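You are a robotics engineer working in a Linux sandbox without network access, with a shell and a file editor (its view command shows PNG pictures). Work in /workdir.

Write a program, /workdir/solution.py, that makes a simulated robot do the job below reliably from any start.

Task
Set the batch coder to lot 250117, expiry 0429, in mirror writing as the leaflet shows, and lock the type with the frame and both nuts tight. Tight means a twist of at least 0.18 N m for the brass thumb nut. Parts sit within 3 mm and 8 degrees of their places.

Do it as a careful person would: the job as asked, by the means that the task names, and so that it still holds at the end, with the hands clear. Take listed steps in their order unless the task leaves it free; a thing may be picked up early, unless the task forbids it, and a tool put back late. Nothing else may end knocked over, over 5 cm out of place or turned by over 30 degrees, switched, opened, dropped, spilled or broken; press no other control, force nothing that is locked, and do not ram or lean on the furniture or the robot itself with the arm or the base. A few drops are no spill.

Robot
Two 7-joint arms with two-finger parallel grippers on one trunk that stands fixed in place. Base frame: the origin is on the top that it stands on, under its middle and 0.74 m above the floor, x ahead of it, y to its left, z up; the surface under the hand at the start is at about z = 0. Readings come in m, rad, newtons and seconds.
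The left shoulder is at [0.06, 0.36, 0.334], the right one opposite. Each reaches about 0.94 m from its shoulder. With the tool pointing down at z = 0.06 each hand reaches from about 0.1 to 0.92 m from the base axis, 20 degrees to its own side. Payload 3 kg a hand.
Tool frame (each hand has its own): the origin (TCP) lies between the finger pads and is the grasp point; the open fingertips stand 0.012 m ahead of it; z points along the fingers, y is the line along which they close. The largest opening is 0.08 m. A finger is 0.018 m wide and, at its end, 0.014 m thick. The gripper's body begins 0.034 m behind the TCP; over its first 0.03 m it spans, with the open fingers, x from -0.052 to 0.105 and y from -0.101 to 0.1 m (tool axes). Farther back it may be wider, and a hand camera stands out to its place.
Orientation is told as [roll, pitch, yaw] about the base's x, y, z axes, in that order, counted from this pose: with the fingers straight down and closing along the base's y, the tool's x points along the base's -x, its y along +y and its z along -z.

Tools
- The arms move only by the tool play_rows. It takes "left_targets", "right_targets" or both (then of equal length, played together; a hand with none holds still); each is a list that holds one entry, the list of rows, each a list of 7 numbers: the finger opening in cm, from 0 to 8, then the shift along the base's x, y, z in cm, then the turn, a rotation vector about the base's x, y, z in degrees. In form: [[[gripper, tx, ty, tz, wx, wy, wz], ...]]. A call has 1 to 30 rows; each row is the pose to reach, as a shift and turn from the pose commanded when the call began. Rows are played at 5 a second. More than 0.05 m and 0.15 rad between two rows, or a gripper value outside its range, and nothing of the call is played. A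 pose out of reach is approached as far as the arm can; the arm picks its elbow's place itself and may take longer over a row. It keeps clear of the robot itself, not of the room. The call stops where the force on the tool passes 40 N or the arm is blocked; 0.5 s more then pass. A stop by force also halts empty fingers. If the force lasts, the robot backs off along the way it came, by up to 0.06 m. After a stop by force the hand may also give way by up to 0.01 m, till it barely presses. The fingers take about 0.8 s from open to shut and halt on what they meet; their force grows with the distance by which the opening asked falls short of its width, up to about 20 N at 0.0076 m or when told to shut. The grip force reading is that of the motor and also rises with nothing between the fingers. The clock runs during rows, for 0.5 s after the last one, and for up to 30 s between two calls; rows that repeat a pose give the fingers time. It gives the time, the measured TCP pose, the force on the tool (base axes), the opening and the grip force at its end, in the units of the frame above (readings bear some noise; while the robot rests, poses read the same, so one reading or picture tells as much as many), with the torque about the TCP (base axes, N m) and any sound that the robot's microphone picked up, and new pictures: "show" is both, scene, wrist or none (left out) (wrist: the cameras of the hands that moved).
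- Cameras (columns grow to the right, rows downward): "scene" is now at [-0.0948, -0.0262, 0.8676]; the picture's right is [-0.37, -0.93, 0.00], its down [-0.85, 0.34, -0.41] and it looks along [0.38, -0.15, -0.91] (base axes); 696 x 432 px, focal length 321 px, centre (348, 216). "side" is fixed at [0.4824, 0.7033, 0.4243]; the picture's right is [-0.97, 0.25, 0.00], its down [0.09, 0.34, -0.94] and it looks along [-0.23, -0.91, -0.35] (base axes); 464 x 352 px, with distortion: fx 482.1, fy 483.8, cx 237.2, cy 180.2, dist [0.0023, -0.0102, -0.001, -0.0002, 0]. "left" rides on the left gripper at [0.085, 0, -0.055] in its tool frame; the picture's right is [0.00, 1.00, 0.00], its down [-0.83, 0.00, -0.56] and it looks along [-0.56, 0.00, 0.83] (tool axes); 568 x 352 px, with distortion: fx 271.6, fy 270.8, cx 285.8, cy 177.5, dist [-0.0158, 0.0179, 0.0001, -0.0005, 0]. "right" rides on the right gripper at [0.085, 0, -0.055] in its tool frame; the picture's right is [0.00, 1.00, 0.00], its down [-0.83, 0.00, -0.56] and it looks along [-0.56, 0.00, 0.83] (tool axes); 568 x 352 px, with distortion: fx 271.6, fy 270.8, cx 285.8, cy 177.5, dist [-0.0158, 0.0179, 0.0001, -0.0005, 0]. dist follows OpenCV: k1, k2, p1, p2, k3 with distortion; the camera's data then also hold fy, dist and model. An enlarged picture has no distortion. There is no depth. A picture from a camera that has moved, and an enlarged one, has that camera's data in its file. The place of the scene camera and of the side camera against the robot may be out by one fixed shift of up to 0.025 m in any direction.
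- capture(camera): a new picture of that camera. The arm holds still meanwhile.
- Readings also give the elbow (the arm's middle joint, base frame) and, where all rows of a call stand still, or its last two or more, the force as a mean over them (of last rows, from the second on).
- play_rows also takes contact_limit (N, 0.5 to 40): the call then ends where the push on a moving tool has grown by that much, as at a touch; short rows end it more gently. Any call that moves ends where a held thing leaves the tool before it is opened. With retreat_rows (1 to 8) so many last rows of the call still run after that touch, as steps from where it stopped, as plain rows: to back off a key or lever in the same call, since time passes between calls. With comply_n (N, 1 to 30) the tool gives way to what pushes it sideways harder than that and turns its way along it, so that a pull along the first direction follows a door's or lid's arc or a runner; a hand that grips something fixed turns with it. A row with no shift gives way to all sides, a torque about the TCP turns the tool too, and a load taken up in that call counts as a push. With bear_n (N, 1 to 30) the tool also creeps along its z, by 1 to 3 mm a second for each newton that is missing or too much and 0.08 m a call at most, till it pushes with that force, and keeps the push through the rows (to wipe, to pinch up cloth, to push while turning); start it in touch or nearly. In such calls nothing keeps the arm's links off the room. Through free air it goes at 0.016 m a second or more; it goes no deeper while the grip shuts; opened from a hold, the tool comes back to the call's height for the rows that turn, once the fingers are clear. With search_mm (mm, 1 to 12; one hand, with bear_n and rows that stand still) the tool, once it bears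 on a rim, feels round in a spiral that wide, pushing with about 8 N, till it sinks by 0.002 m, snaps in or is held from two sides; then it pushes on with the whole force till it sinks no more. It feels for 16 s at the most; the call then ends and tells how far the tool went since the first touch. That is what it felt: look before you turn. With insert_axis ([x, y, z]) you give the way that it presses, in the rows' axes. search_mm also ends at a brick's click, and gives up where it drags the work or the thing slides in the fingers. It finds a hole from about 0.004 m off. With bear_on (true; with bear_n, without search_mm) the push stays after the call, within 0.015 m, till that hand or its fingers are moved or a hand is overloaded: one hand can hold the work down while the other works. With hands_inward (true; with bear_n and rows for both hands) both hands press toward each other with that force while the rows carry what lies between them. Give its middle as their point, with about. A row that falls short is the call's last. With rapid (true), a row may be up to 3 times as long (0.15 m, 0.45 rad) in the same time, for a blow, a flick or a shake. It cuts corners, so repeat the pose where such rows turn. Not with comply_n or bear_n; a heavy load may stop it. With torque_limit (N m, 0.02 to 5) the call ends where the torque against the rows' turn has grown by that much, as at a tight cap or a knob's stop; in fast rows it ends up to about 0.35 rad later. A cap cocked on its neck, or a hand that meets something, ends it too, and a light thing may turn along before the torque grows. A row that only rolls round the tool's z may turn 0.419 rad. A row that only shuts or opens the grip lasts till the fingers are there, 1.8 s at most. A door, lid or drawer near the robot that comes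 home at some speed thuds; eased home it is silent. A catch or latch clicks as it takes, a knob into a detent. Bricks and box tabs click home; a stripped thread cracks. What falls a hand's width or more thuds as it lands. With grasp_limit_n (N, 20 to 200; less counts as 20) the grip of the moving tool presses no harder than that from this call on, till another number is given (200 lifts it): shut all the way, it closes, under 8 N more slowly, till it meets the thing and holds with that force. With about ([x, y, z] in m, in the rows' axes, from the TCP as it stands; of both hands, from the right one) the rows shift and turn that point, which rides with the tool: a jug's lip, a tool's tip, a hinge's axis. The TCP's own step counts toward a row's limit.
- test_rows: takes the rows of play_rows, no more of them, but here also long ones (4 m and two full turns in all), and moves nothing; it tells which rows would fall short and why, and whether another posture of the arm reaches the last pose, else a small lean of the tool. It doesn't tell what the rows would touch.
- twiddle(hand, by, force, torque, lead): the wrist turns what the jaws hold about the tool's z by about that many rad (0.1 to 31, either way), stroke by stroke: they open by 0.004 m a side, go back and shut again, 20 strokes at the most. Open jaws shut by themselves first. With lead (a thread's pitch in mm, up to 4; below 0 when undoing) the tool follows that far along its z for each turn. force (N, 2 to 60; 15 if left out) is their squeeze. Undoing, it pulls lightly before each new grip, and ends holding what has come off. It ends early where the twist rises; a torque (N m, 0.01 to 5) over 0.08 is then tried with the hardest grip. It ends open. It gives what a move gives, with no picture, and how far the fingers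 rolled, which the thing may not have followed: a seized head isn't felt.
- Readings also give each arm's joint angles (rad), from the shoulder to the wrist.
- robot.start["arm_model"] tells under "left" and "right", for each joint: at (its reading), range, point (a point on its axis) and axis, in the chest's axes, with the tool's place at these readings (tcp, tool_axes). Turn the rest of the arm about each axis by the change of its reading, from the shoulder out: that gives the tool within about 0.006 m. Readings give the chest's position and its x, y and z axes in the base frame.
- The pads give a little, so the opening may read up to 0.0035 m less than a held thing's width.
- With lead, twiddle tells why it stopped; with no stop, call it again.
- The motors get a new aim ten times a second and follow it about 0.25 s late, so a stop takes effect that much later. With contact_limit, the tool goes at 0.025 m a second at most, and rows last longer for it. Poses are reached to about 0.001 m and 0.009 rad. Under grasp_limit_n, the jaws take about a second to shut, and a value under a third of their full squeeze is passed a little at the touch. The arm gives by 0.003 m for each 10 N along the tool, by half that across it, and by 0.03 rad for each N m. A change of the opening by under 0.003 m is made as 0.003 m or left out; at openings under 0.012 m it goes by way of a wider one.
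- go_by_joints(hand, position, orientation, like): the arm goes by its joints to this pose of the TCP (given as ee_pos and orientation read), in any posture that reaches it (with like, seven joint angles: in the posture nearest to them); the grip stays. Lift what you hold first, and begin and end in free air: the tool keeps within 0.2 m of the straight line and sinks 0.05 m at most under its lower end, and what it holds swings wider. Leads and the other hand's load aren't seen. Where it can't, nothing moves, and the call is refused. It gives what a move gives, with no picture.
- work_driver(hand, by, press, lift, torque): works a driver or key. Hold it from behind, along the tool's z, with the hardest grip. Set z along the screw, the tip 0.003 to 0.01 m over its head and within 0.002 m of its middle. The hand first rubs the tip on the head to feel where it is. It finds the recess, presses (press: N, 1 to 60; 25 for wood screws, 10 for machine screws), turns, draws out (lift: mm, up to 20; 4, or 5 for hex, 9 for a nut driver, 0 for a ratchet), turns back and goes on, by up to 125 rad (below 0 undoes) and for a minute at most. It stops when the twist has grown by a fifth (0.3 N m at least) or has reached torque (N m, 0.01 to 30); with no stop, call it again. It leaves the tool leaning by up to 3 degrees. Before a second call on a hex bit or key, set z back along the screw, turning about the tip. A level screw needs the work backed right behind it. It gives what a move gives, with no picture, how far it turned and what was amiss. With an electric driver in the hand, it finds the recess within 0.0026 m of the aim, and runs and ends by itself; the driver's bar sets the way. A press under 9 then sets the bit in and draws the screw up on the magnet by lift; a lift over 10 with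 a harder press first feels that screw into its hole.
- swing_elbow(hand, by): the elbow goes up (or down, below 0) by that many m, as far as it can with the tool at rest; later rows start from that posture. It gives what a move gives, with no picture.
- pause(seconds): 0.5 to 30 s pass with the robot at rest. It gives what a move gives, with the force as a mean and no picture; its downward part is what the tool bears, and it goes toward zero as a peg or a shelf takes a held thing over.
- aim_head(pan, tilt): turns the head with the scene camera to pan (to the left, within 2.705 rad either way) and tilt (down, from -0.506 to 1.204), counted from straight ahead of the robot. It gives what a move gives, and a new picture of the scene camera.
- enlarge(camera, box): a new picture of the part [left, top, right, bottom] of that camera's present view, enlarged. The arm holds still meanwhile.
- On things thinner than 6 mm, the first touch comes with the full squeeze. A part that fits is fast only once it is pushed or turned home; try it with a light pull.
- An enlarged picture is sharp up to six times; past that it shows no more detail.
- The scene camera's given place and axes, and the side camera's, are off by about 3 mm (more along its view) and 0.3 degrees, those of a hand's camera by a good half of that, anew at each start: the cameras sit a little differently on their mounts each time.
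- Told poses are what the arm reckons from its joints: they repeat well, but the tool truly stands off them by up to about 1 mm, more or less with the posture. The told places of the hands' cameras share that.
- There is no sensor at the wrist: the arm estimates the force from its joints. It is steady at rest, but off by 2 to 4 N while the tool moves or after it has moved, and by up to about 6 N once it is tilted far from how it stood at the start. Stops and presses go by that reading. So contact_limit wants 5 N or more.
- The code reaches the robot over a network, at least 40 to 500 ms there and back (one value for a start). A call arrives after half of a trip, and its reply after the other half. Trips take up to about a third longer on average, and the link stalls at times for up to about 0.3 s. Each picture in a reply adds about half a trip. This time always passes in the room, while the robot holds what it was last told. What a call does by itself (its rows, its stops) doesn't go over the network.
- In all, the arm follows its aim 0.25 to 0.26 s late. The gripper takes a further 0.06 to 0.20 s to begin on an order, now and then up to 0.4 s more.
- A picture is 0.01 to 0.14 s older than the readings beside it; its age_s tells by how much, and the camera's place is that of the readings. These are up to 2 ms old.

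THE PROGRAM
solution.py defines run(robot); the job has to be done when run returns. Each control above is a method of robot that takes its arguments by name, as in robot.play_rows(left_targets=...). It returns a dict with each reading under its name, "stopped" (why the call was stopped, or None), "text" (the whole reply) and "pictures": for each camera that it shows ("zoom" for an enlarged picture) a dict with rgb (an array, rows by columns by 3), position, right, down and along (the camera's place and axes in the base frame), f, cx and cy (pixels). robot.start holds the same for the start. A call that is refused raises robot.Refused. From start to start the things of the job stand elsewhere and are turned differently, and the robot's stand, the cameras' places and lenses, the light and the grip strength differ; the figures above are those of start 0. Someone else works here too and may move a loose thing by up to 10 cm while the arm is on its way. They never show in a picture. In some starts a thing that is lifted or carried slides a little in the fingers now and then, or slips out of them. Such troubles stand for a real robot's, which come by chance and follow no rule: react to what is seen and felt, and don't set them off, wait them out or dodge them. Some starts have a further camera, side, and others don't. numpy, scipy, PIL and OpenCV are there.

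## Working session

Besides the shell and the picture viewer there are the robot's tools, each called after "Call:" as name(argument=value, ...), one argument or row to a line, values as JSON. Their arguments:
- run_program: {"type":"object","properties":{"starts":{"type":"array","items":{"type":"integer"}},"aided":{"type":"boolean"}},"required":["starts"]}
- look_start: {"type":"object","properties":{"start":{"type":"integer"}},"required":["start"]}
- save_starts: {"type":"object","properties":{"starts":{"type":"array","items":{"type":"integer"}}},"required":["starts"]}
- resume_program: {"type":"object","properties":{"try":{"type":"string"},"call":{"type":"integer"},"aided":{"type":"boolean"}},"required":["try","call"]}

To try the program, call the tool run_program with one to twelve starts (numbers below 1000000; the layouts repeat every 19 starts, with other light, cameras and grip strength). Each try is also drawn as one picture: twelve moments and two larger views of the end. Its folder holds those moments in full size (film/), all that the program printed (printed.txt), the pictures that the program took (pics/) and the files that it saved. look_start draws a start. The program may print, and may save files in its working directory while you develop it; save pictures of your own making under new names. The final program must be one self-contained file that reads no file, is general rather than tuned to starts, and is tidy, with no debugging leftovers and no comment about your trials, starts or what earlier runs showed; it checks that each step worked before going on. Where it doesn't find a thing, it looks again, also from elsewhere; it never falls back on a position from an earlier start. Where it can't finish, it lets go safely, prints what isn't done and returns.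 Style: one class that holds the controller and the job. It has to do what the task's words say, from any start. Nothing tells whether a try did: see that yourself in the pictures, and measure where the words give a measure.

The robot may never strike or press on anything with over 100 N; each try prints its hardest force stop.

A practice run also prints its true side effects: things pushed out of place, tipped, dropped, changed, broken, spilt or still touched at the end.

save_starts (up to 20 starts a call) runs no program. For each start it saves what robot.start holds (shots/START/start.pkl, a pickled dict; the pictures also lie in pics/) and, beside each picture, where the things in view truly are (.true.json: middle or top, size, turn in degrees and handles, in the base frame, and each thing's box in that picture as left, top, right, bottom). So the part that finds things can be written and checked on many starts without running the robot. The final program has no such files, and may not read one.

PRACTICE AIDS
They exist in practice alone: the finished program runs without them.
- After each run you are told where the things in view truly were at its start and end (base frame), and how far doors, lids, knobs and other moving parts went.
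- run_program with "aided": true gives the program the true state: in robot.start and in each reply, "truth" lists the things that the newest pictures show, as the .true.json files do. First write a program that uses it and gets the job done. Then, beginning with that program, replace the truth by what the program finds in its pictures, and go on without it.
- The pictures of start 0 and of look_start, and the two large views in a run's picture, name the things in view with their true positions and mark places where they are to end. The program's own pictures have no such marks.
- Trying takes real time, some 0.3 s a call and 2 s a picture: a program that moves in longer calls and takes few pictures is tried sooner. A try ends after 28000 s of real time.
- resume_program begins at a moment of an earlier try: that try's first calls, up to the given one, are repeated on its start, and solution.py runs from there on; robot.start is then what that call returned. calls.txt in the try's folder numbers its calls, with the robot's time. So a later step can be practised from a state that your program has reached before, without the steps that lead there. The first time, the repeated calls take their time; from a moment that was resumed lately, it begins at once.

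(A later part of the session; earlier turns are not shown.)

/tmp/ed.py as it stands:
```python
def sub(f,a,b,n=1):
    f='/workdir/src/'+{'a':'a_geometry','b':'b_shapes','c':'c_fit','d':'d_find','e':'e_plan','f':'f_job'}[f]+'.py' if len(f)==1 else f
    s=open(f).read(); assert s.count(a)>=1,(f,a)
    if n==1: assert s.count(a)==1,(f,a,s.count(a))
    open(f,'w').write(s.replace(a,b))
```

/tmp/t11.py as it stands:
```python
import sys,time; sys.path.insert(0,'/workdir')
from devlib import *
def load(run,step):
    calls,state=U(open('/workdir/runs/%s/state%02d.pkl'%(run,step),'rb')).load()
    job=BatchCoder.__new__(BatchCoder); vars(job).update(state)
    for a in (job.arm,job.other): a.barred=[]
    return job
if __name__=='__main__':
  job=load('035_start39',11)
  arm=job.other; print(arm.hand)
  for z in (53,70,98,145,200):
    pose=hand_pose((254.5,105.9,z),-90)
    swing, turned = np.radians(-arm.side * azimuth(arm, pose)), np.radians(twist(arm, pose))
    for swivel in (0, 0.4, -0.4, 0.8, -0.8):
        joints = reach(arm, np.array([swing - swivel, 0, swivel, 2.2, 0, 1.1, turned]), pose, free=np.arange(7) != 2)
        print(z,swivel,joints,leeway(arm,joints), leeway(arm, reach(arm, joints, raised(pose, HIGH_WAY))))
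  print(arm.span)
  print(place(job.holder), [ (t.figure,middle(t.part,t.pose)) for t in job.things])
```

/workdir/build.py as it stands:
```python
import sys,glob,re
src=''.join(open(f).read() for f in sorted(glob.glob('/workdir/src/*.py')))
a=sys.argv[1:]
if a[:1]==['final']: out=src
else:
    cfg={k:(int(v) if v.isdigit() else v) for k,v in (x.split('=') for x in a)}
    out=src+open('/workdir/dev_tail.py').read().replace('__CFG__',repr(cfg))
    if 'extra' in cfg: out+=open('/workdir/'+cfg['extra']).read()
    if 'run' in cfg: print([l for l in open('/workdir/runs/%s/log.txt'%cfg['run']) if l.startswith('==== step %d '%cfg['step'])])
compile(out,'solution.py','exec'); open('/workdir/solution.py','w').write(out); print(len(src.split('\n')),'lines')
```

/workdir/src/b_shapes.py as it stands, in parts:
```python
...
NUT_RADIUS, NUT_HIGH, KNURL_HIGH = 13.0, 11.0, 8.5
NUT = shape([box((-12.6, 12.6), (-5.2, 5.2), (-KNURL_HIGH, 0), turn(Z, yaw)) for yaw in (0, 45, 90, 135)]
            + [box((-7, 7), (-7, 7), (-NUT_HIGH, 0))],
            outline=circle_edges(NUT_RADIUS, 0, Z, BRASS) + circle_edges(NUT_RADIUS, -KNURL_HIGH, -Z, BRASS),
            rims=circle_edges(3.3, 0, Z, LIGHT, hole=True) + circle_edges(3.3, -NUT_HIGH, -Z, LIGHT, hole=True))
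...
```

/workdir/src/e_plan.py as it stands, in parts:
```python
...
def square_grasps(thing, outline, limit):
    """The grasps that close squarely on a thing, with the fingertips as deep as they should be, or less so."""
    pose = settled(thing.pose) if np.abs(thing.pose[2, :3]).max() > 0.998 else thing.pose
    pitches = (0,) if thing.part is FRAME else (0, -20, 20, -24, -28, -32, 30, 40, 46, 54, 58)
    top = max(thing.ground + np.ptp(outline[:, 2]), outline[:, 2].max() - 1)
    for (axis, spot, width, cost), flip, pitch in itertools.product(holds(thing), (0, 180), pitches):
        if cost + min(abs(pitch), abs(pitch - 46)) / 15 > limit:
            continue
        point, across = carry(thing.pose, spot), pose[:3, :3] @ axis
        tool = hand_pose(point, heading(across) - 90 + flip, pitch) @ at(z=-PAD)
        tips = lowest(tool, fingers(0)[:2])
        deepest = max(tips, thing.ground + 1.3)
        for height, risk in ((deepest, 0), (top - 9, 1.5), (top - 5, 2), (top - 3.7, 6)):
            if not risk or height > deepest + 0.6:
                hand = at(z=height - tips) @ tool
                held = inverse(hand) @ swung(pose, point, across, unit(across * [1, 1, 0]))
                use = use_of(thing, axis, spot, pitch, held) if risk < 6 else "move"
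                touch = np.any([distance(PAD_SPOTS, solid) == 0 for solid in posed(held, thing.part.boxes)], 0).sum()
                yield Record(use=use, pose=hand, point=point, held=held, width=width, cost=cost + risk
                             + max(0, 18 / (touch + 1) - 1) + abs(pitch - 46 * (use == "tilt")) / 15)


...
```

```bash
cd /workdir; cat runs/040_start21/printed.txt runs/040_start1/printed.txt; cat st.sh; ./st.sh 040_start21 3 1,110 170
```

```text
#!/bin/bash
# st.sh run step [lines] [width]
awk -v a="==== step $2 " -v b="==== step $(($2+1)) " 'index($0,a)==1{f=1} index($0,b)==1{f=0} f' /workdir/runs/$1/log.txt | grep -v "^ *> \(find\|choose_grasp\|height_over\|identify\|inspect\|look_at\)\|^ *< inspect" | sed 's/  */ /g; s/\[ /[/g' | cut -c1-${4:-200} | sed -n "${3:-1,60}p"
==== step 3 nut after call 94 cpu 13 19:57:51
> start_nut [-69. 0. 0.]
 < choose_grasp <tilt right H[352.6 -132.5 25.4] y-30.0 p46.0 o39 c2.2>
 < find [<NUT on its head None [348.8 -130.4 16.8] y-0 z-119 l179 g8.01211 s1.29>,<tilt right H[352.6 -132.5 25.4] y-30.0 p46.0 o39 c2.2>]
 .96 109.5 l 16 [399.7 319.5 659.3] [-0.1 0. 0.1] F [0.2, -0.2, 1.2] Tz 0.07 w 66.3 0.1 q3 0.2 q7 1 
 .98 114.1 r 16 [349.5 -130.2 88.5] [-0.2 -0.3 -29.8] F [-1.1, -2.2, 0.6] Tz 0.17 w 39.4 0.0 q3 0.4 q7 74 
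 < identify <NUT on its head None [348.2 -130.1 17.1] y0 z151 l179 g8.01211 s1.40>
 < choose_grasp <tilt right H[351.9 -132.2 25.8] y-30.0 p46.0 o39 c1.6>
 > pick <NUT on its head None [348.2 -130.1 17.1] y0 z151 l179 g8.01211 s1.40> <tilt right H[351.9 -132.2 25.8] y-30.0 p46.0 o39 c1.6>
 .102 118.4 r 8 [353.6 -132.4 62.6] [-0.1 45.9 -30. ] F [-0.1, -1.5, 0.8] Tz -0.08 w 39.4 0.0 q3 0.4 q7 25 
 .104 120.9 r 8 contac=9 [352.9 -132. 27.1] [-0.2 45.7 -30.1] F [-0.1, -0.4, -0.6] Tz 0.03 w 39.4 0.1 q3 0.4 q7 23 
 .105 122.2 r 1 grasp_=50 [352.9 -131.9 27.2] [-0.2 45.7 -30.1] F [-0.3, -0.8, -0.7] Tz 0.04 w 24.8 32.6 q3 0.4 q7 23 
 .106 123.0 r 1 [352.3 -131.8 61.8] [-0.2 45.6 -30.1] F [0.5, -1.2, 0.2] Tz 0.02 w 24.8 32.8 q3 0.4 q7 25 
 < pick True
 > put_down [..] True
 .108 130.2 r 30 [440.3 -152.1 49.6] [-0.1 -31.9 89.8] F [0.6, -1.1, 0.7] Tz 0.23 w 24.8 33.5 q3 0.3 q7 -146 
 .109 131.9 r 5 contac=7 [440.7 -152.1 28.4] [0. -31.8 90.3] F [-0.5, -0.9, 0.3] Tz -0.05 w 24.8 33.1 q3 0.3 q7 -151 
 > release 36.80 45
 .110 133.0 r 1 grasp_=50 [440.6 -152.1 28.5] [-0.1 -31.8 90.3] F [-0.5, -0.9, 0.7] Tz -0.06 w 36.7 0.1 q3 0.3 q7 -151 
 .111 134.1 r 2 [439.6 -152.3 72.9] [0. -31.8 90.3] F [-0.4, -1.4, -1.1] Tz 0.02 w 36.7 0.1 q3 0.3 q7 -141 
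 < choose_grasp <tilt right H[439.3 -139.1 37.2] y90.0 p46.0 o37 c1.9>
 < find [<NUT on its wide side None [439.3 -144.7 20.6] y90 z90 l90 g8 s2.00>,<tilt right H[439.3 -139.1 37.2] y90.0 p46.0 o37 c1.9>]
 .113 140.2 r 25 [440.5 -144.2 92.4] [0. -0.1 -44.8] F [-2.9, -3.4, 1.0] Tz 0.04 w 36.7 0.1 q3 0.2 q7 80 
 < identify <NUT on its wide side None [434.8 -144.5 20. ] y91 z92 l89 g8.01211 s1.31>
 < choose_grasp <tilt right H[434.6 -139. 37.4] y91.9 p46.0 o37 c2.1>
 > pick <NUT on its wide side None [434.8 -144.5 20. ] y91 z92 l89 g8.01211 s1.31> <tilt right H[434.6 -139. 37.4] y91.9 p46.0 o37 c2.1>
 .117 147.5 r 25 [436.2 -138.5 74.2] [0. 46.1 92. ] F [-1.9, -2.4, 2.9] Tz 0.39 w 36.7 0.0 q3 0.5 q7 -15 
 .119 150.1 r 8 contac=9 [435.9 -138.7 39.2] [-0.1 46.1 91.9] F [0.0, -2.2, 0.3] Tz 0.19 w 36.7 0.1 q3 0.4 q7 -12 
 .120 151.2 r 1 grasp_=50 [436.1 -137.9 43.4] [-0.1 46.1 91.9] F [-4.2, -3.2, 13.2] Tz 0.47 w 18.0 32.8 q3 0.4 q7 -12 
 .121 153.1 r 1 grasp_=50 [436. -137.5 43.1] [-0.2 46.1 91.9] F [-1.4, -2.0, -0.3] Tz 0.47 w 37.1 0.1 q3 0.4 q7 -12 
 .122 153.9 r 1 [435.5 -139.9 74.2] [-0.2 46. 91.9] F [-0.5, -2.0, 0.3] Tz 0.14 w 37.1 0.2 q3 0.5 q7 -15 
 < pick False
 < choose_grasp <tilt right H[434.6 -139.4 37.7] y91.9 p40.0 o37 c2.5>
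 < find [<NUT on its wide side None [434.8 -144.5 20. ] y91 z92 l89 g8.01211 s1.31>,<tilt right H[434.6 -139.4 37.7] y91.9 p40.0 o37 c2.5>]
 .124 160.0 r 25 [436.3 -144.1 91.1] [0. -0.1 -43.1] F [-0.8, -1.5, 1.2] Tz 0.15 w 37.1 0.2 q3 0.2 q7 78 
 < identify <NUT on its wide side None [428.7 -144.5 20. ] y96 z93 l89 g8.01211 s1.31>
 < choose_grasp <tilt right H[428.4 -139. 37.4] y93.1 p46.0 o37 c2.1>
 > pick <NUT on its wide side None [428.7 -144.5 20. ] y96 z93 l89 g8.01211 s1.31> <tilt right H[428.4 -139. 37.4] y93.1 p46.0 o37 c2.1>
 .128 167.2 r 25 [429.3 -139.1 74.1] [0.2 46.1 93.2] F [-0.9, -1.5, -0.4] Tz 0.39 w 37.1 0.0 q3 0.5 q7 -15 
 .130 169.7 r 8 contac=9 [429.4 -139. 39.1] [0.1 46. 93.1] F [-2.1, -1.2, 2.9] Tz 0.5 w 37.1 0.0 q3 0.4 q7 -12 
 .131 171.0 r 1 grasp_=50 [430. -137.7 43.1] [0.1 46.1 93. ] F [-4.1, -4.2, 13.7] Tz 0.57 w 17.7 32.8 q3 0.4 q7 -13 
 .132 173.0 r 1 grasp_=50 [430. -137.8 42.9] [0.2 46. 93.1] F [-0.4, -0.3, 0.6] Tz 0.34 w 37.1 0.0 q3 0.4 q7 -13 
 .133 173.9 r 1 [429.9 -139.2 73.7] [0.2 45.9 93.2] F [-1.3, -1.6, -0.1] Tz 0.43 w 37.1 0.1 q3 0.5 q7 -15 
 < pick False
 < choose_grasp <tilt right H[428.5 -139.4 24.7] y93.1 p40.0 o30 c2.4>
 < find [<NUT on its wide side None [428.7 -144.5 20. ] y96 z93 l89 g8.01211 s1.31>,<tilt right H[428.5 -139.4 24.7] y93.1 p40.0 o30 c2.4>]
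 .135 180.0 r 25 [429.7 -144.8 91.3] [-0.2 0.2 -41.9] F [-1.5, -2.2, 1.0] Tz 0.11 w 29.9 0.0 q3 0.2 q7 77 
 X now upside down
 < identify <NUT on its head None [429.1 -160.5 13.8] y0 z-56 l179 g8.01211 s1.35>
 < choose_grasp <tilt left H[425. -159.4 23.5] y165.0 p46.0 o39 c2.8>
 < choose_grasp <tilt left H[425. -159.4 23.5] y165.0 p46.0 o39 c2.8>
 < find [<NUT on its head None [429.1 -160.5 13.8] y0 z-56 l179 g8.01211 s1.35>,<tilt left H[425. -159.4 23.5] y165.0 p46.0 o39 c2.8>]
 .139 186.6 r 16 [400.8 -318.9 661.3] [0.1 -0.2 0.1] F [-1.5, -1.8, -1.2] Tz 0.05 w 29.9 0.1 q3 -0.1 q7 9 
 .141 193.4 l 27 [428.8 -160.1 83.8] [0.1 0. 164.7] F [0.5, -0.5, 0.4] Tz 0.02 w 39.4 0.1 q3 0.4 q7 -127 
 < identify <NUT on its head None [431.2 -160.2 13.6] y0 z163 l179 g8.01211 s1.36>
 < choose_grasp <tilt left H[427. -159. 22.3] y165.0 p46.0 o32 c2.6>
 > pick <NUT on its head None [431.2 -160.2 13.6] y0 z163 l179 g8.01211 s1.36> <tilt left H[427. -159. 22.3] y165.0 p46.0 o32 c2.6>
 .145 197.6 l 8 [426.7 -158.5 56.8] [0.2 46.3 165. ] F [-0.4, -1.4, 1.9] Tz -0.01 w 32.3 0.0 q3 -0.3 q7 -39 
 .147 200.4 l 8 contac=9 [427.3 -158.7 22.6] [0. 46.2 164.9] F [0.3, -0.9, 2.2] Tz 0.01 w 32.3 0.1 q3 -0.3 q7 -35 row 8 (left hand): the force on the tool passed its limi
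 .148 201.5 l 1 grasp_=50 [427.3 -158.6 22.6] [0. 46.2 164.9] F [0.1, -1.2, 1.5] Tz 0.0 w 24.8 33.3 q3 -0.3 q7 -35 
 .149 202.4 l 1 [427.1 -157.6 56.7] [0. 46.1 164.9] F [0.2, -1.1, 0.0] Tz 0.13 w 24.8 33.2 q3 -0.3 q7 -40 
 < pick True
 > put_down [..] True
 .151 208.9 l 28 [409.7 87.9 47.5] [-0.3 -30.8 -90.1] F [0.8, 0.5, 0.2] Tz 0.12 w 24.8 33.2 q3 0.1 q7 -144 
 .152 211.0 l 5 contac=7 [409.2 88.1 26.7] [-0.1 -31. -89.9] F [-0.2, -0.3, 1.9] Tz 0.17 w 24.8 32.7 q3 0.1 q7 -150 row 5 (left hand): the force on the tool changed by as
 > release 36.80 45
 .153 212.1 l 1 grasp_=50 [409.2 88.1 26.6] [-0.1 -31. -89.9] F [-0.2, -0.6, 1.7] Tz 0.14 w 36.7 0.1 q3 0.1 q7 -150 
 .154 213.2 l 2 [409.2 88.4 71.9] [-0.2 -30.9 -89.9] F [0.2, -0.5, 0.6] Tz 0.07 w 36.7 0.0 q3 0.1 q7 -139 
 < choose_grasp <tilt left H[409.6 75.2 37.6] y-90.0 p40.0 o37 c2.5>
 < find [<NUT on its wide side None [409.6 80.3 20.6] y90 z-90 l90 g8 s2.00>,<tilt left H[409.6 75.2 37.6] y-90.0 p40.0 o37 c2.5>]
 .156 218.8 l 23 [408.8 80.5 89.9] [0.2 0. 134.9] F [1.4, -0.6, 0.4] Tz 0.05 w 36.7 0.1 q3 0.0 q7 -186 
 < identify <NUT on its wide side None [412.7 81.9 21.6] y-89 z-88 l89 g8.01211 s1.27>
 < choose_grasp <tilt left H[412.9 76.8 37.7] y-88.3 p40.0 o37 c2.3>
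 > pick <NUT on its wide side None [412.7 81.9 21.6] y-89 z-88 l89 g8.01211 s1.27> <tilt left H[412.9 76.8 37.7] y-88.3 p40.0 o37 c2.3>
 .160 226.3 l 27 [412.2 76.5 72.5] [0.2 40. -88.1] F [1.3, -0.8, 1.7] Tz 0.09 w 36.7 0.1 q3 -0.0 q7 -21 
 .162 228.8 l 8 contac=9 [412.5 77.6 36.8] [0.2 39.9 -88.3] F [1.3, -1.0, 1.4] Tz 0.12 w 36.7 0.0 q3 -0.0 q7 -20 
 .163 229.9 l 1 grasp_=50 [412.5 77.4 37. ] [0.1 39.9 -88.3] F [1.0, -1.0, 1.4] Tz 0.1 w 24.1 33.5 q3 -0.0 q7 -20 
 .164 230.9 l 1 [412.6 77.6 72.2] [0.2 39.9 -88.2] F [1.5, -1.1, -0.6] Tz 0.04 w 24.1 33.4 q3 -0.0 q7 -21 
 < pick True
 > put_down [..] True
 .166 235.0 l 14 [409.7 94. 44.4] [0.3 -29.7 -90.2] F [0.8, -0.1, 1.0] Tz 0.04 w 24.1 32.8 q3 0.0 q7 -145 
 .167 237.0 l 5 contac=7 [409.6 94.2 26. ] [-0.1 -29.9 -90. ] F [-0.5, 0.8, 2.3] Tz 0.29 w 24.1 33.0 q3 0.0 q7 -149 row 5 (left hand): the force on the tool changed by as
 > release 36.10 45
 .168 238.1 l 1 grasp_=50 [409.5 94.1 26. ] [-0.1 -29.9 -90. ] F [-0.6, 0.2, 1.7] Tz 0.29 w 36.0 0.1 q3 0.0 q7 -149 
 .169 239.2 l 2 [408.9 94.1 71. ] [-0.1 -30. -90. ] F [0.4, -0.9, 1.1] Tz 0.01 w 36.0 0.1 q3 0.0 q7 -139 
 < choose_grasp <fit left H[409.6 80.3 24. ] y-165.0 p0.0 o39 c1.5>
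 < find [<NUT upright None [409.6 80.3 13.5] y-90 z-90 l0 g8 s2.00>,<fit left H[409.6 80.3 24. ] y-165.0 p0.0 o39 c1.5>]
 .171 243.8 l 16 [408.8 80.6 82.6] [0.2 0. -165. ] F [0.6, -0.3, 1.7] Tz 0.03 w 39.1 0.1 q3 -0.1 q7 -129 
 < identify <NUT upright None [410.7 82.5 14.2] y-0 z-157 l1 g8.01211 s1.36>
 < choose_grasp <fit left H[410.7 82.5 24.7] y30.0 p0.0 o39 c1.6>
 > pick <NUT upright None [410.7 82.5 14.2] y-0 z-157 l1 g8.01211 s1.36> <fit left H[410.7 82.5 24.7] y30.0 p0.0 o39 c1.6>
 .175 251.6 l 27 [410.4 82.8 58.6] [-0.2 -0.3 30.1] F [1.6, -0.5, 1.5] Tz 0.03 w 39.1 0.1 q3 -0.6 q7 43 
 .177 253.9 l 7 contac=9 [409.8 82.8 23.8] [-0.2 -0.3 29.9] F [1.1, -1.4, 1.8] Tz 0.05 w 39.1 0.0 q3 -0.4 q7 38 
 .178 255.2 l 1 grasp_=50 [409.5 82.8 23.7] [0.2 0. 29.9] F [1.6, -2.1, 2.2] Tz 0.01 w 24.5 32.6 q3 -0.4 q7 38 
 .179 256.1 l 1 [409.7 82.8 59. ] [0.2 0. 30. ] F [1.0, -1.2, 0.5] Tz 0.12 w 24.5 33.4 q3 -0.6 q7 44 
 < pick True
 .181 257.5 l 2 [409.6 83.2 144.7] [0.2 0. 30. ] F [0.1, -1.1, 0.9] Tz 0.1 w 24.5 33.0 q3 -0.9 q7 64 
 .182 259.9 l HOP hand=left [319.4 149.8 143.9] [0. 0.2 -9.9] F [1.9, -2.0, 0.8] Tz 0.04 w 24.5 33.0 q3 -0.0 q7 29 
 .184 261.2 l 2 [319.5 149.1 94.5] [0. 0.1 -9.9] F [1.0, -0.4, 1.1] Tz 0.11 w 24.5 32.9 q3 0.0 q7 29 
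 held 185 NUT P[318.9 149.1 90.2] y-9.9 l0.2 moved [-1.04 -0.02 0.06 0.02 0. -0. ] share 0.99
 fit 185 HOLDER P[320. 80.1 31.9] y-90.1 l0.1 moved [-0.15 0.31 -0. 0.01 0.08 -0.03] share 1.00
 .186 262.4 l 1 [320.4 149.3 80.2] [0. 0.2 -9.9] F [1.8, 0.0, 1.7] Tz 0.09 w 24.5 32.6 q3 0.0 q7 29 
 .187 263.7 l 3 contac=9 [320.9 148.8 68.7] [0. 0.1 -9.9] F [-0.1, -0.2, 1.8] Tz 0.05 w 24.5 33.1 q3 0.0 q7 29 
 held 188 NUT P[320.7 148.5 64. ] y-9.9 l0.2 moved [0.54 -0.01 -0.29 0. 0. 0. ] share 0.99
 fit 188 HOLDER P[320. 79.9 31.7] y-90.1 l0.1 moved [0.15 -0.03 -0.17 -0.04 0.04 -0.03] share 1.00
 .189 264.9 l 1 [320.8 149.1 66.6] [0. 0.2 -9.9] F [0.2, -0.1, 1.7] Tz 0.0 w 24.5 32.9 q3 0.0 q7 29 
 .190 269.9 l 3 bear_n=6 search=2.5 [319.8 149.4 59. ] [0.1 -0.2 -10.3] F [1.0, -1.2, 2.0] Tz 0.2 w 24.5 33.7 q3 -0.0 q7 29 row 3 (left hand): it sank and bears again, or
 < height_over -5.73
 > release 33.00 0
 .191 271.5 l 1 grasp_=50 [319.8 149.4 59. ] [0.1 -0.2 -10.3] F [0.9, -0.9, 1.2] Tz 0.22 w 32.6 0.0 q3 -0.0 q7 29 
```

```bash
cd /workdir; grep -n "40 N\|passed 40\|blocked\|Trouble\|^ *!" runs/040_start21/log.txt | cut -c1-260; grep -n "force" runs/040_start21/calls.txt | head; cat runs/040_start21/printed.txt; ./st.sh 040_start1 3 1,80 150 | grep -v "^ *\.[0-9]* [0-9.]* [lr] [0-9]* \[" 
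```

```text
210:  .147 200.4 l 8 contac=9 [ 427.3 -158.7   22.6] [  0.   46.2 164.9] F [0.3, -0.9, 2.2] Tz 0.01 w 32.3 0.1 q3 -0.3 q7 -35   row 8 (left hand): the force on the tool passed its limit at 40 N (the readings are from after the  
==== step 3 nut after call 104 cpu 19 19:58:12
> start_nut [-69. 0. 0.]
 < choose_grasp <tilt left H[361.2 229.2 22.3] y45.0 p46.0 o31 c2.0>
 < find [<NUT on its head None [358.2 226.1 15.7] y0 z116 l178 g8.00657 s1.30>,<tilt left H[361.2 229.2 22.3] y45.0 p46.0 o31 c2.0>]
 .107 117.7 l HOP hand=left [358.7 226.6 144.3] [0. 0.3 44.9] F [-1.6, -0.7, 0.5] Tz 0.11 w 30.6 0.1 q3 0.8 q7 49 
 < identify <NUT on its head None [358.2 225.4 16.4] y-0 z-148 l179 g8.00657 s1.37>
 < choose_grasp <tilt left H[361.2 228.4 22.3] y45.0 p46.0 o30 c2.0>
 > pick <NUT on its head None [358.2 225.4 16.4] y-0 z-148 l179 g8.00657 s1.37> <tilt left H[361.2 228.4 22.3] y45.0 p46.0 o30 c2.0>
 .115 126.5 l 7 contac=9 [361.5 228.4 23. ] [0.1 46. 45. ] F [-1.0, -1.0, 1.0] Tz 0.05 w 30.6 0.1 q3 0.4 q7 19 row 7 (left hand): the force on the too
 .116 127.8 l 1 grasp_=50 [361.5 228.4 23. ] [0.1 46. 45. ] F [-0.9, -1.2, 0.5] Tz 0.06 w 25.3 21.5 q3 0.4 q7 19 
 < pick True
 > put_down [..] True
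 .121 139.1 l 5 contac=7 [360.2 85.8 26.1] [0. -31. -89.8] F [-0.5, 0.4, 1.4] Tz 0.13 w 25.3 21.0 q3 0.3 q7 -159 row 5 (left hand): the force on the t
 > release 37.30 45
 .122 140.1 l 1 grasp_=50 [360.2 85.8 26. ] [0. -31. -90.3] F [-0.7, 0.6, 1.5] Tz 0.06 w 37.2 0.0 q3 0.3 q7 -159 
 < choose_grasp <tilt left H[359.9 75.7 37.6] y-90.0 p40.0 o37 c2.5>
 < find [<NUT on its wide side None [359.9 80.8 20.6] y90 z-90 l90 g8 s2.00>,<tilt left H[359.9 75.7 37.6] y-90.0 p40.0 o37 c2.5>]
 < identify <NUT on its wide side None [362. 81.8 20.6] y-90 z-91 l88 g8.00657 s1.29>
 < choose_grasp <tilt left H[361.9 76.7 37.8] y-90.8 p40.0 o37 c2.5>
 > pick <NUT on its wide side None [362. 81.8 20.6] y-90 z-91 l88 g8.00657 s1.29> <tilt left H[361.9 76.7 37.8] y-90.8 p40.0 o37 c2.5>
 .131 156.2 l 8 contac=9 [362.4 77.2 37.1] [-0.1 39.8 -90.9] F [-0.2, 0.7, 0.8] Tz 0.13 w 37.2 0.0 q3 -0.2 q7 -22 
 .132 157.5 l 1 grasp_=50 [362.6 77.3 37.1] [0. 39.8 -90.9] F [0.2, 0.7, 0.8] Tz 0.16 w 24.2 20.6 q3 -0.2 q7 -22 
 < pick True
 > put_down [..] True
 .136 165.0 l 5 contac=7 [398.1 94. 25.3] [-0.1 -31.3 -60.1] F [-0.2, 0.3, 3.2] Tz 0.12 w 24.2 21.0 q3 0.1 q7 -165 
 > release 36.20 45
 .137 166.1 l 1 grasp_=50 [397.9 94.2 25. ] [0. -31. -60.2] F [0.1, -0.3, 1.3] Tz 0.08 w 36.3 0.0 q3 0.1 q7 -165 
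 < choose_grasp <fit right H[404.9 80.9 24. ] y30.0 p0.0 o37 c1.7>
 < find [<NUT upright None [404.9 80.9 13.5] y-60 z-60 l0 g8 s2.00>,<fit right H[404.9 80.9 24. ] y30.0 p0.0 o37 c1.7>]
 X now upside down
 < identify <NUT on its head None [403.7 82.9 13.6] y-0 z29 l179 g8.00657 s1.34>
 < choose_grasp <tilt right H[399.5 82.9 27.5] y-180.0 p46.0 o30 c6.9>
 > pick <NUT on its head None [403.7 82.9 13.6] y-0 z29 l179 g8.00657 s1.34> <tilt right H[399.5 82.9 27.5] y-180.0 p46.0 o30 c6.9>
 .148 187.9 r 7 contac=9 [399.9 81.5 28.7] [0.1 46. -179.9] F [1.9, -1.4, -2.6] Tz 0.02 w 30.1 0.2 q3 0.4 q7 -34 
 .149 189.0 r 1 grasp_=50 [399.8 81.5 28.9] [0.1 46. -179.9] F [1.4, -1.1, -2.4] Tz 0.02 w 24.2 20.7 q3 0.4 q7 -33 
 < pick True
 > put_down [..] True
 .153 198.1 r 5 contac=7 [390.6 -172.7 29.5] [0.1 -31.8 90. ] F [0.4, 0.8, -1.1] Tz -0.07 w 24.2 20.6 q3 0.3 q7 -159 
 > release 36.20 45
 .154 199.2 r 1 grasp_=50 [390.4 -172.7 29.3] [-0.4 -31.9 90.3] F [0.7, 0.5, -1.3] Tz -0.07 w 36.3 0.1 q3 0.3 q7 -160 
 < choose_grasp <tilt right H[390.3 -153.6 37.2] y90.0 p46.0 o37 c1.9>
 < find [<NUT on its wide side None [390.3 -159.2 20.6] y-90 z90 l90 g8 s2.00>,<tilt right H[390.3 -153.6 37.2] y90.0 p46.0 o37 c1.9>]
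 .158 207.3 r HOP hand=right [390.8 -160.1 145.7] [0.1 0.1 -44.9] F [1.0, 0.4, -0.3] Tz -0.1 w 36.3 0.0 q3 0.1 q7 75 
 < identify <NUT on its wide side None [390. -160.5 21.6] y90 z91 l89 g8.00657 s1.24>
 < choose_grasp <tilt right H[389.9 -155. 37.3] y90.7 p46.0 o37 c1.8>
 > pick <NUT on its wide side None [390. -160.5 21.6] y90 z91 l89 g8.00657 s1.24> <tilt right H[389.9 -155. 37.3] y90.7 p46.0 o37 c1.8>
 .166 217.7 r 7 contac=9 [390.5 -156.6 38.2] [-0.1 46. 90.6] F [-0.5, -1.1, -0.8] Tz -0.05 w 36.3 0.0 q3 0.2 q7 -13 
 .167 218.8 r 1 grasp_=50 [390.4 -156.6 38.4] [-0.1 45.9 90.6] F [-0.3, -1.1, -0.1] Tz -0.06 w 23.5 21.1 q3 0.2 q7 -13 
 < pick True
 > put_down [..] True
 .171 225.7 r 5 contac=7 [405.9 -159.3 24.8] [-0.2 -30.1 90.1] F [-0.4, 2.5, -0.7] Tz -0.11 w 23.5 21.7 q3 -0.1 q7 -155 
 > release 35.50 45
 .172 226.8 r 1 grasp_=50 [405.9 -159.3 24.7] [-0.2 -30.1 90.1] F [-0.2, 2.4, -0.5] Tz -0.09 w 35.4 0.1 q3 -0.1 q7 -155 
 < choose_grasp <fit right H[405.3 -144.1 24. ] y75.0 p0.0 o39 c0.8>
 < find [<NUT upright None [405.3 -144.1 13.5] y90 z90 l0 g8 s2.00>,<fit right H[405.3 -144.1 24. ] y75.0 p0.0 o39 c0.8>]
```

```bash
cd /workdir; grep -h -A4 "> pick.*p\(4[06]\|5[48]\).0 " runs/03[3-9]*/log.txt runs/040*/log.txt | grep "> pick\|contac=9" | sed 's/  */ /g; s/\[ /[/g' | sed 's/.*> pick <\(.\{0,22\}\).* g\([0-9.]\{1,3\}\).*<tilt\(.*\)/\1 g\2 \3/; s/Tz.*q7 -\?[0-9]*//' | cut -c1-150 | paste - - | cut -c1-230 | head -50
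```

```text
on its wide side None  g8.0  left H[422.3 342.5 22.7] y70.9 p40.0 o41 c1.8>	 .155 208.9 l 7 contac=9 [423.5 342.1 23.3] [0.2 40. 70.9] F [-0.1, -0.9, 2.6]  row 7 (left hand): the force on the tool changed by as much as was ask
on its wide side 1 [40 g8.0  left H[397.8 -145.8 22.7] y-179.8 p40.0 o34 c1.2>	 .195 261.1 l 8 contac=9 [398.3 -145.8 23.4] [-0.1 40. -179.9] F [0.3, -0.2, 4.0]  
on its wide side 1 [28 g0  right H[286.8 240.1 14.7] y98.1 p40.0 o34 c5.4>	on its wide side 5 [40 g8.0  left H[400. 327.8 22.7] y-119.8 p40.0 o34 c2.7>
 .160 253.3 l 7 contac=9 [400.3 327.7 23.3] [-0.2 40.1 -119.6] F [-2.5, -1.3, -0.4]  row 7 (left hand): the force on the tool changed by as much as wa	on its wide side 1 [29 g0  right H[288.8 241.6 14.7] y97.8 p40.0 o34 c5.4>
 .194 221.4 r 8 contac=9 [288.4 241. 15.4] [-0.1 39.9 97.6] F [0.2, 0.4, 2.1]  	on its narrow side 4 [ g8.0  right H[428.6 13.3 22.7] y-180.0 p40.0 o18 c2.4>
 .303 376.0 r 7 contac=9 [428.4 13.3 23.9] [-0.2 40.1 179.8] F [1.2, 0.5, -1.1]  	on its wide side 1 [18 g0  right H[173.3 108. 14.3] y153.6 p46.0 o27 c3.1>
on its wide side 1 [18 g0  right H[173. 107.6 14.3] y153.6 p46.0 o27 c3.1>	on its wide side 1 [38 g8.0  left H[393.1 -45.3 26.2] y7.4 p40.0 o34 c5.9>
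 .265 343.4 l 8 contac=9 [392.1 -44.9 25.1] [-0.2 40.1 7.1] F [2.3, 0.8, 1.0]  	on its wide side 9 [18 g0  left H[187.8 -270.8 21.3] y94.4 p46.0 o27 c17.5>
on its wide side 9 [18 g0  left H[187.9 -270.6 21.2] y94.5 p46.0 o27 c17.4>	on its wide side 9 [18 g0  left H[187.8 -271.3 21.6] y94.5 p40.0 o27 c17.9>
> pick <on its wide side 9 [188.7 -281.6 5.4] y-49 z94 l90 g0 s1.29> <move left H[186.6 -281.7 21.6] y4.4 p40.0 o37 c18.9>	 .478 632.4 l 8 contac=9 [185.3 -282.1 21.2] [0.2 40.1 4.5] F [2.1, 0.0, 0.4]  
on its wide side 9 [43 g8.0  left H[439. 145.1 22.7] y-100.9 p40.0 o41 c1.8>	 .495 662.2 l 7 contac=9 [438.5 145. 23.1] [0. 39.9 -100.9] F [0.2, -1.5, 1.8]  row 7 (left hand): the force on the tool passed its limit at 40 N (the
on its wide side None  g8.0  left H[439.4 158.5 22.7] y-101.4 p40.0 o41 c1.8>	 .182 285.3 l 8 contac=9 [439.6 158.8 23.5] [0.2 40.1 -101.5] F [-0.8, 0.0, 4.5]  
on its wide side None  g8.0  right H[400.2 -139.9 22.7] y150.5 p40.0 o34 c0.9>	 .124 164.6 r 8 contac=9 [399.6 -140.7 24. ] [0.1 39.8 150.2] F [0.9, 0.8, -0.6]  
on its wide side None  g0  left H[280.3 -277.3 17.4] y-120.0 p40.0 o41 c9.1>	on its wide side None  g0  left H[280.3 -277.1 17.5] y-119.9 p40.0 o41 c9.1>
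on its wide side 5 [38 g8.0  left H[388.1 310.9 22.7] y-101.4 p40.0 o41 c2.8>	 .189 289.3 l 7 contac=9 [389. 310.6 23. ] [0. 40.2 -101.3] F [-2.0, 1.9, 3.9]  
> pick <upright 1 [177.9 357.7 20.1] y-26 z148 l0 g8.00446 s1.65> <move left H[182.4 355.5 36.5] y-25.7 p58.0 o27 c16.4>	> pick <upright 1 [177.8 357.9 20.2] y-26 z144 l0 g8.00446 s1.65> <move left H[182.4 355.7 36.5] y-25.7 p58.0
> pick <upright 1 [178.1 358.2 20.3] y-26 z87 l0 g8.00446 s1.66> <move left H[186. 354.4 34.3] y-25.6 p54.0 o34 c16.6>	> pick <upright 1 [177.9 358.1 20.5] y-26 z61 l0 g8.00446 s1.65> <move left H[182.6 357. 36.7] y-14.6 p54.0 o29
> pick <upright 1 [177.7 358. 20.3] y-26 z93 l0 g8.00446 s1.65> <move left H[182.6 357.7 36.6] y-3.7 p54.0 o30 c18.7>	on its wide side 1 [40 g8.0  left H[399.8 252.3 22.7] y-120.0 p40.0 o34 c1.3>
 .430 642.5 l 7 contac=9 [401. 251.7 23.3] [0. 39.9 -120.1] F [-0.4, 0.7, 1.5]  	on its wide side 1 [29 g0  right H[288.7 240.6 14.7] y97.7 p40.0 o34 c5.4>
 .214 321.4 r 8 contac=9 [288.4 240.7 15.3] [0.1 40.1 97.9] F [3.0, 0.8, 1.1]  	on its head None [442. g8.0  right H[439.1 -4.2 34.5] y-177.0 p40.0 o25 c0.4>
 .301 486.0 r 8 contac=9 [438.2 -4. 35.1] [0. 39.9 -176.9] F [2.9, -1.2, -0.2]  	on its narrow side 0 [ g8.0  right H[439.8 -349.8 35.1] y90.1 p46.0 o25 c5.0>
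 .319 523.9 r 7 contac=9 [439.1 -349.5 35.6] [0.1 45.8 90.2] F [2.7, -0.1, -0.8]  	on its narrow side 4 [ g8.0  right H[440.7 -243.9 35.2] y89.5 p46.0 o25 c5.0>
 .369 614.1 r 8 contac=9 [440.2 -243.6 36.3] [-0.1 46.1 89.4] F [3.3, 0.7, -0.2]  	on its wide side None  g8.0  left H[448. 139.9 25.5] y-55.6 p40.0 o27 c4.3>
 .445 749.6 l 7 contac=9 [448.3 139.1 25.2] [-0.1 40.1 -55.8] F [2.3, 1.5, 2.3]  	> pick <upright 1 [243.9 355.3 20.4] y166 z134 l0 g8.01243 s1.64> <move left H[248.1 354.3 35.1] y-13.9 p46.0 o34 c10.2>
 .187 226.9 l 7 contac=9 [248.2 354.3 34.5] [-0.1 45.9 -14.1] F [0.6, -0.8, 0.6]  	on its narrow side Non g8.0  right H[379.3 -114.3 22.7] y149.6 p40.0 o25 c0.6>
 .437 576.9 r 7 contac=9 [380.2 -114.5 23.5] [0.1 39.9 149.4] F [-0.7, 0.3, 0.8]  	on its wide side 9 [35 g8.0  right H[362.8 -86.2 26.2] y7.5 p40.0 o27 c4.4>
 .480 631.5 r 8 contac=9 [363.9 -86.8 27. ] [0.1 39.8 7.5] F [3.3, 0.8, -1.5]  	on its wide side None  g8.0  left H[439. 157.3 22.7] y-101.8 p40.0 o41 c1.8>
 .182 230.1 l 8 contac=9 [439.2 155.9 23.1] [-0.1 39.8 -102.1] F [-1.5, -1.1, 2.7]  	on its wide side None  g8.0  right H[438. -133. 22.7] y100.7 p40.0 o41 c1.8>
 .320 449.7 r 7 contac=9 [439. -133.2 24.7] [-0.2 40. 100.8] F [-1.9, -1.8, -0.5]  	on its wide side 2 [27 g0  left H[285.3 440.7 14.3] y41.0 p46.0 o27 c2.1>
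 .348 496.2 l 8 contac=9 [285.3 441.4 14.9] [0. 45.9 41. ] F [0.3, -0.3, 2.9]  row 8 (left hand): the force on the tool changed by as much as was aske	on its wide side 0 [44 g8.0  left H[439.6 265.3 22.7] y-100.7 p40.0 o41 c1.8>
 .294 432.3 l 7 contac=9 [439.2 264.1 23.1] [-0.2 39.8 -100.9] F [-0.3, 1.6, 1.6]  row 7 (left hand): the force on the tool changed by as much as was 	on its wide side None  g0  right H[270.3 -287.7 14.3] y-44.0 p46.0 o40 c6.9>
 .207 225.4 r 7 contac=9 [270.9 -287.2 15.1] [-0.1 46. -44. ] F [-2.2, 1.3, 2.5]  	on its narrow side 1 [ g0  right H[164.3 156.8 14.7] y172.6 p40.0 o33 c2.9>
on its narrow side 1 [ g0  right H[163.9 156.8 14.3] y172.6 p46.0 o26 c4.5>	 .268 288.5 r 8 contac=9 [164.3 157.2 15.4] [0.3 46.1 172.8] F [-0.2, 1.6, 1.3]  
on its wide side 7 [44 g8.0  right H[431.6 -139. 22.7] y150.1 p40.0 o34 c0.4>	 .322 363.1 r 7 contac=9 [432.2 -138.3 23.6] [-0.1 40.2 150. ] F [-0.4, 2.3, 1.5]  
on its wide side None  g8.0  left H[440. 160.4 22.7] y-99.9 p40.0 o41 c1.8>	 .242 300.0 l 7 contac=9 [440.4 160.1 23. ] [0.1 39.9 -99.7] F [-1.2, 3.4, 5.1]  
> pick <upright 7 [217.9 -379.7 20.4] y61 z159 l0 g8.02075 s1.64> <move right H[222.1 -382. 34.4] y-29.0 p54.0 o25 c11.1>	 .347 427.0 r 7 contac=9 [222.4 -382.5 35.8] [-0.1 54.2 -29. ] F [0.3, -0.4, -1.4]  
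NUT on its head None [ g8.0  left H[361.2 228.4 22.3] y45.0 p46.0 o30 c2.0>	 .115 126.5 l 7 contac=9 [361.5 228.4 23. ] [0.1 46. 45. ] F [-1.0, -1.0, 1.0]  row 7 (left hand): the force on the tool changed by as much as was ask
NUT on its wide side N g8.0  left H[361.9 76.7 37.8] y-90.8 p40.0 o37 c2.5>	 .131 156.2 l 8 contac=9 [362.4 77.2 37.1] [-0.1 39.8 -90.9] F [-0.2, 0.7, 0.8]  
NUT on its head None [ g8.0  right H[399.5 82.9 27.5] y-180.0 p46.0 o30 c6.9>	 .148 187.9 r 7 contac=9 [399.9 81.5 28.7] [0.1 46. -179.9] F [1.9, -1.4, -2.6]  
NUT on its wide side N g8.0  right H[389.9 -155. 37.3] y90.7 p46.0 o37 c1.8>	 .166 217.7 r 7 contac=9 [390.5 -156.6 38.2] [-0.1 46. 90.6] F [-0.5, -1.1, -0.8]  
NUT on its head None [ g8.0  right H[351.9 -132.2 25.8] y-30.0 p46.0 o39 c1.6>	 .104 120.9 r 8 contac=9 [352.9 -132. 27.1] [-0.2 45.7 -30.1] F [-0.1, -0.4, -0.6]  
NUT on its wide side N g8.0  right H[434.6 -139. 37.4] y91.9 p46.0 o37 c2.1>	 .119 150.1 r 8 contac=9 [435.9 -138.7 39.2] [-0.1 46.1 91.9] F [0.0, -2.2, 0.3]  
NUT on its wide side N g8.0  right H[428.4 -139. 37.4] y93.1 p46.0 o37 c2.1>	 .130 169.7 r 8 contac=9 [429.4 -139. 39.1] [0.1 46. 93.1] F [-2.1, -1.2, 2.9]  
NUT on its head None [ g8.0  left H[427. -159. 22.3] y165.0 p46.0 o32 c2.6>	 .147 200.4 l 8 contac=9 [427.3 -158.7 22.6] [0. 46.2 164.9] F [0.3, -0.9, 2.2]  row 8 (left hand): the force on the tool passed its limit at 40 N (th
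NUT on its wide side N g8.0  left H[412.9 76.8 37.7] y-88.3 p40.0 o37 c2.3>	 .162 228.8 l 8 contac=9 [412.5 77.6 36.8] [0.2 39.9 -88.3] F [1.3, -1.0, 1.4]  
```

```bash
cd /workdir; python3 - <<'E'
exec(open('/tmp/ed.py').read())
sub('e','''    top = max(thing.ground + np.ptp(outline[:, 2]), outline[:, 2].max() - 1)
''','''    top = max(thing.ground + np.ptp(outline[:, 2]), outline[:, 2].max() - 1)
    if thing.part is NUT and "side" in thing.stance:
        top -= NUT_RADIUS  # above its middle the fingers would slide off
''')
sub('e','deepest = max(tips, thing.ground + 1.3)','deepest = max(tips, thing.ground + 1.3 + abs(pitch) / 40)')
E
timeout 500 python3 /tmp/t16.py 2>&1 | tail -12 | cut -c1-200; python3 build.py
```

```text
    lands [424.51 191.29  34.92] lean 17 tips 21.3 0.7s
upright [424.51 185.7   20.5 ] -> fit left [424.5 185.7  37. ] y78 p0 c2.5 0.7s
on its narrow side [400.   200.    18.38] -> move left [400.  193.1  23.4] y270 p0 c5.5 0.7s
    lands [427.97 179.69  23.4 ] lean 98 tips 11.4 0.8s
on its narrow side [424.51 185.7   19.  ] -> tilt left [429.9 176.3  34.4] y300 p40 c2.7 0.8s
    pitch -33
    lands [418.75 195.68  38.05] lean 17 tips 24.4 0.9s
upright [424.51 185.7   20.5 ] -> fit left [424.5 185.7  37. ] y30 p0 c0.0 0.9s
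on its wide side [400.  200.   14.5] -> tilt left [410.9 200.   23.7] y0 p40 c0.4 0.6s
    pitch -33
    lands [421.71 190.54  34.92] lean 17 tips 21.3 0.6s
upright [424.51 185.7   20.5 ] -> fit left [424.5 185.7  37. ] y300 p0 c0.0 0.8s
1618 lines
```

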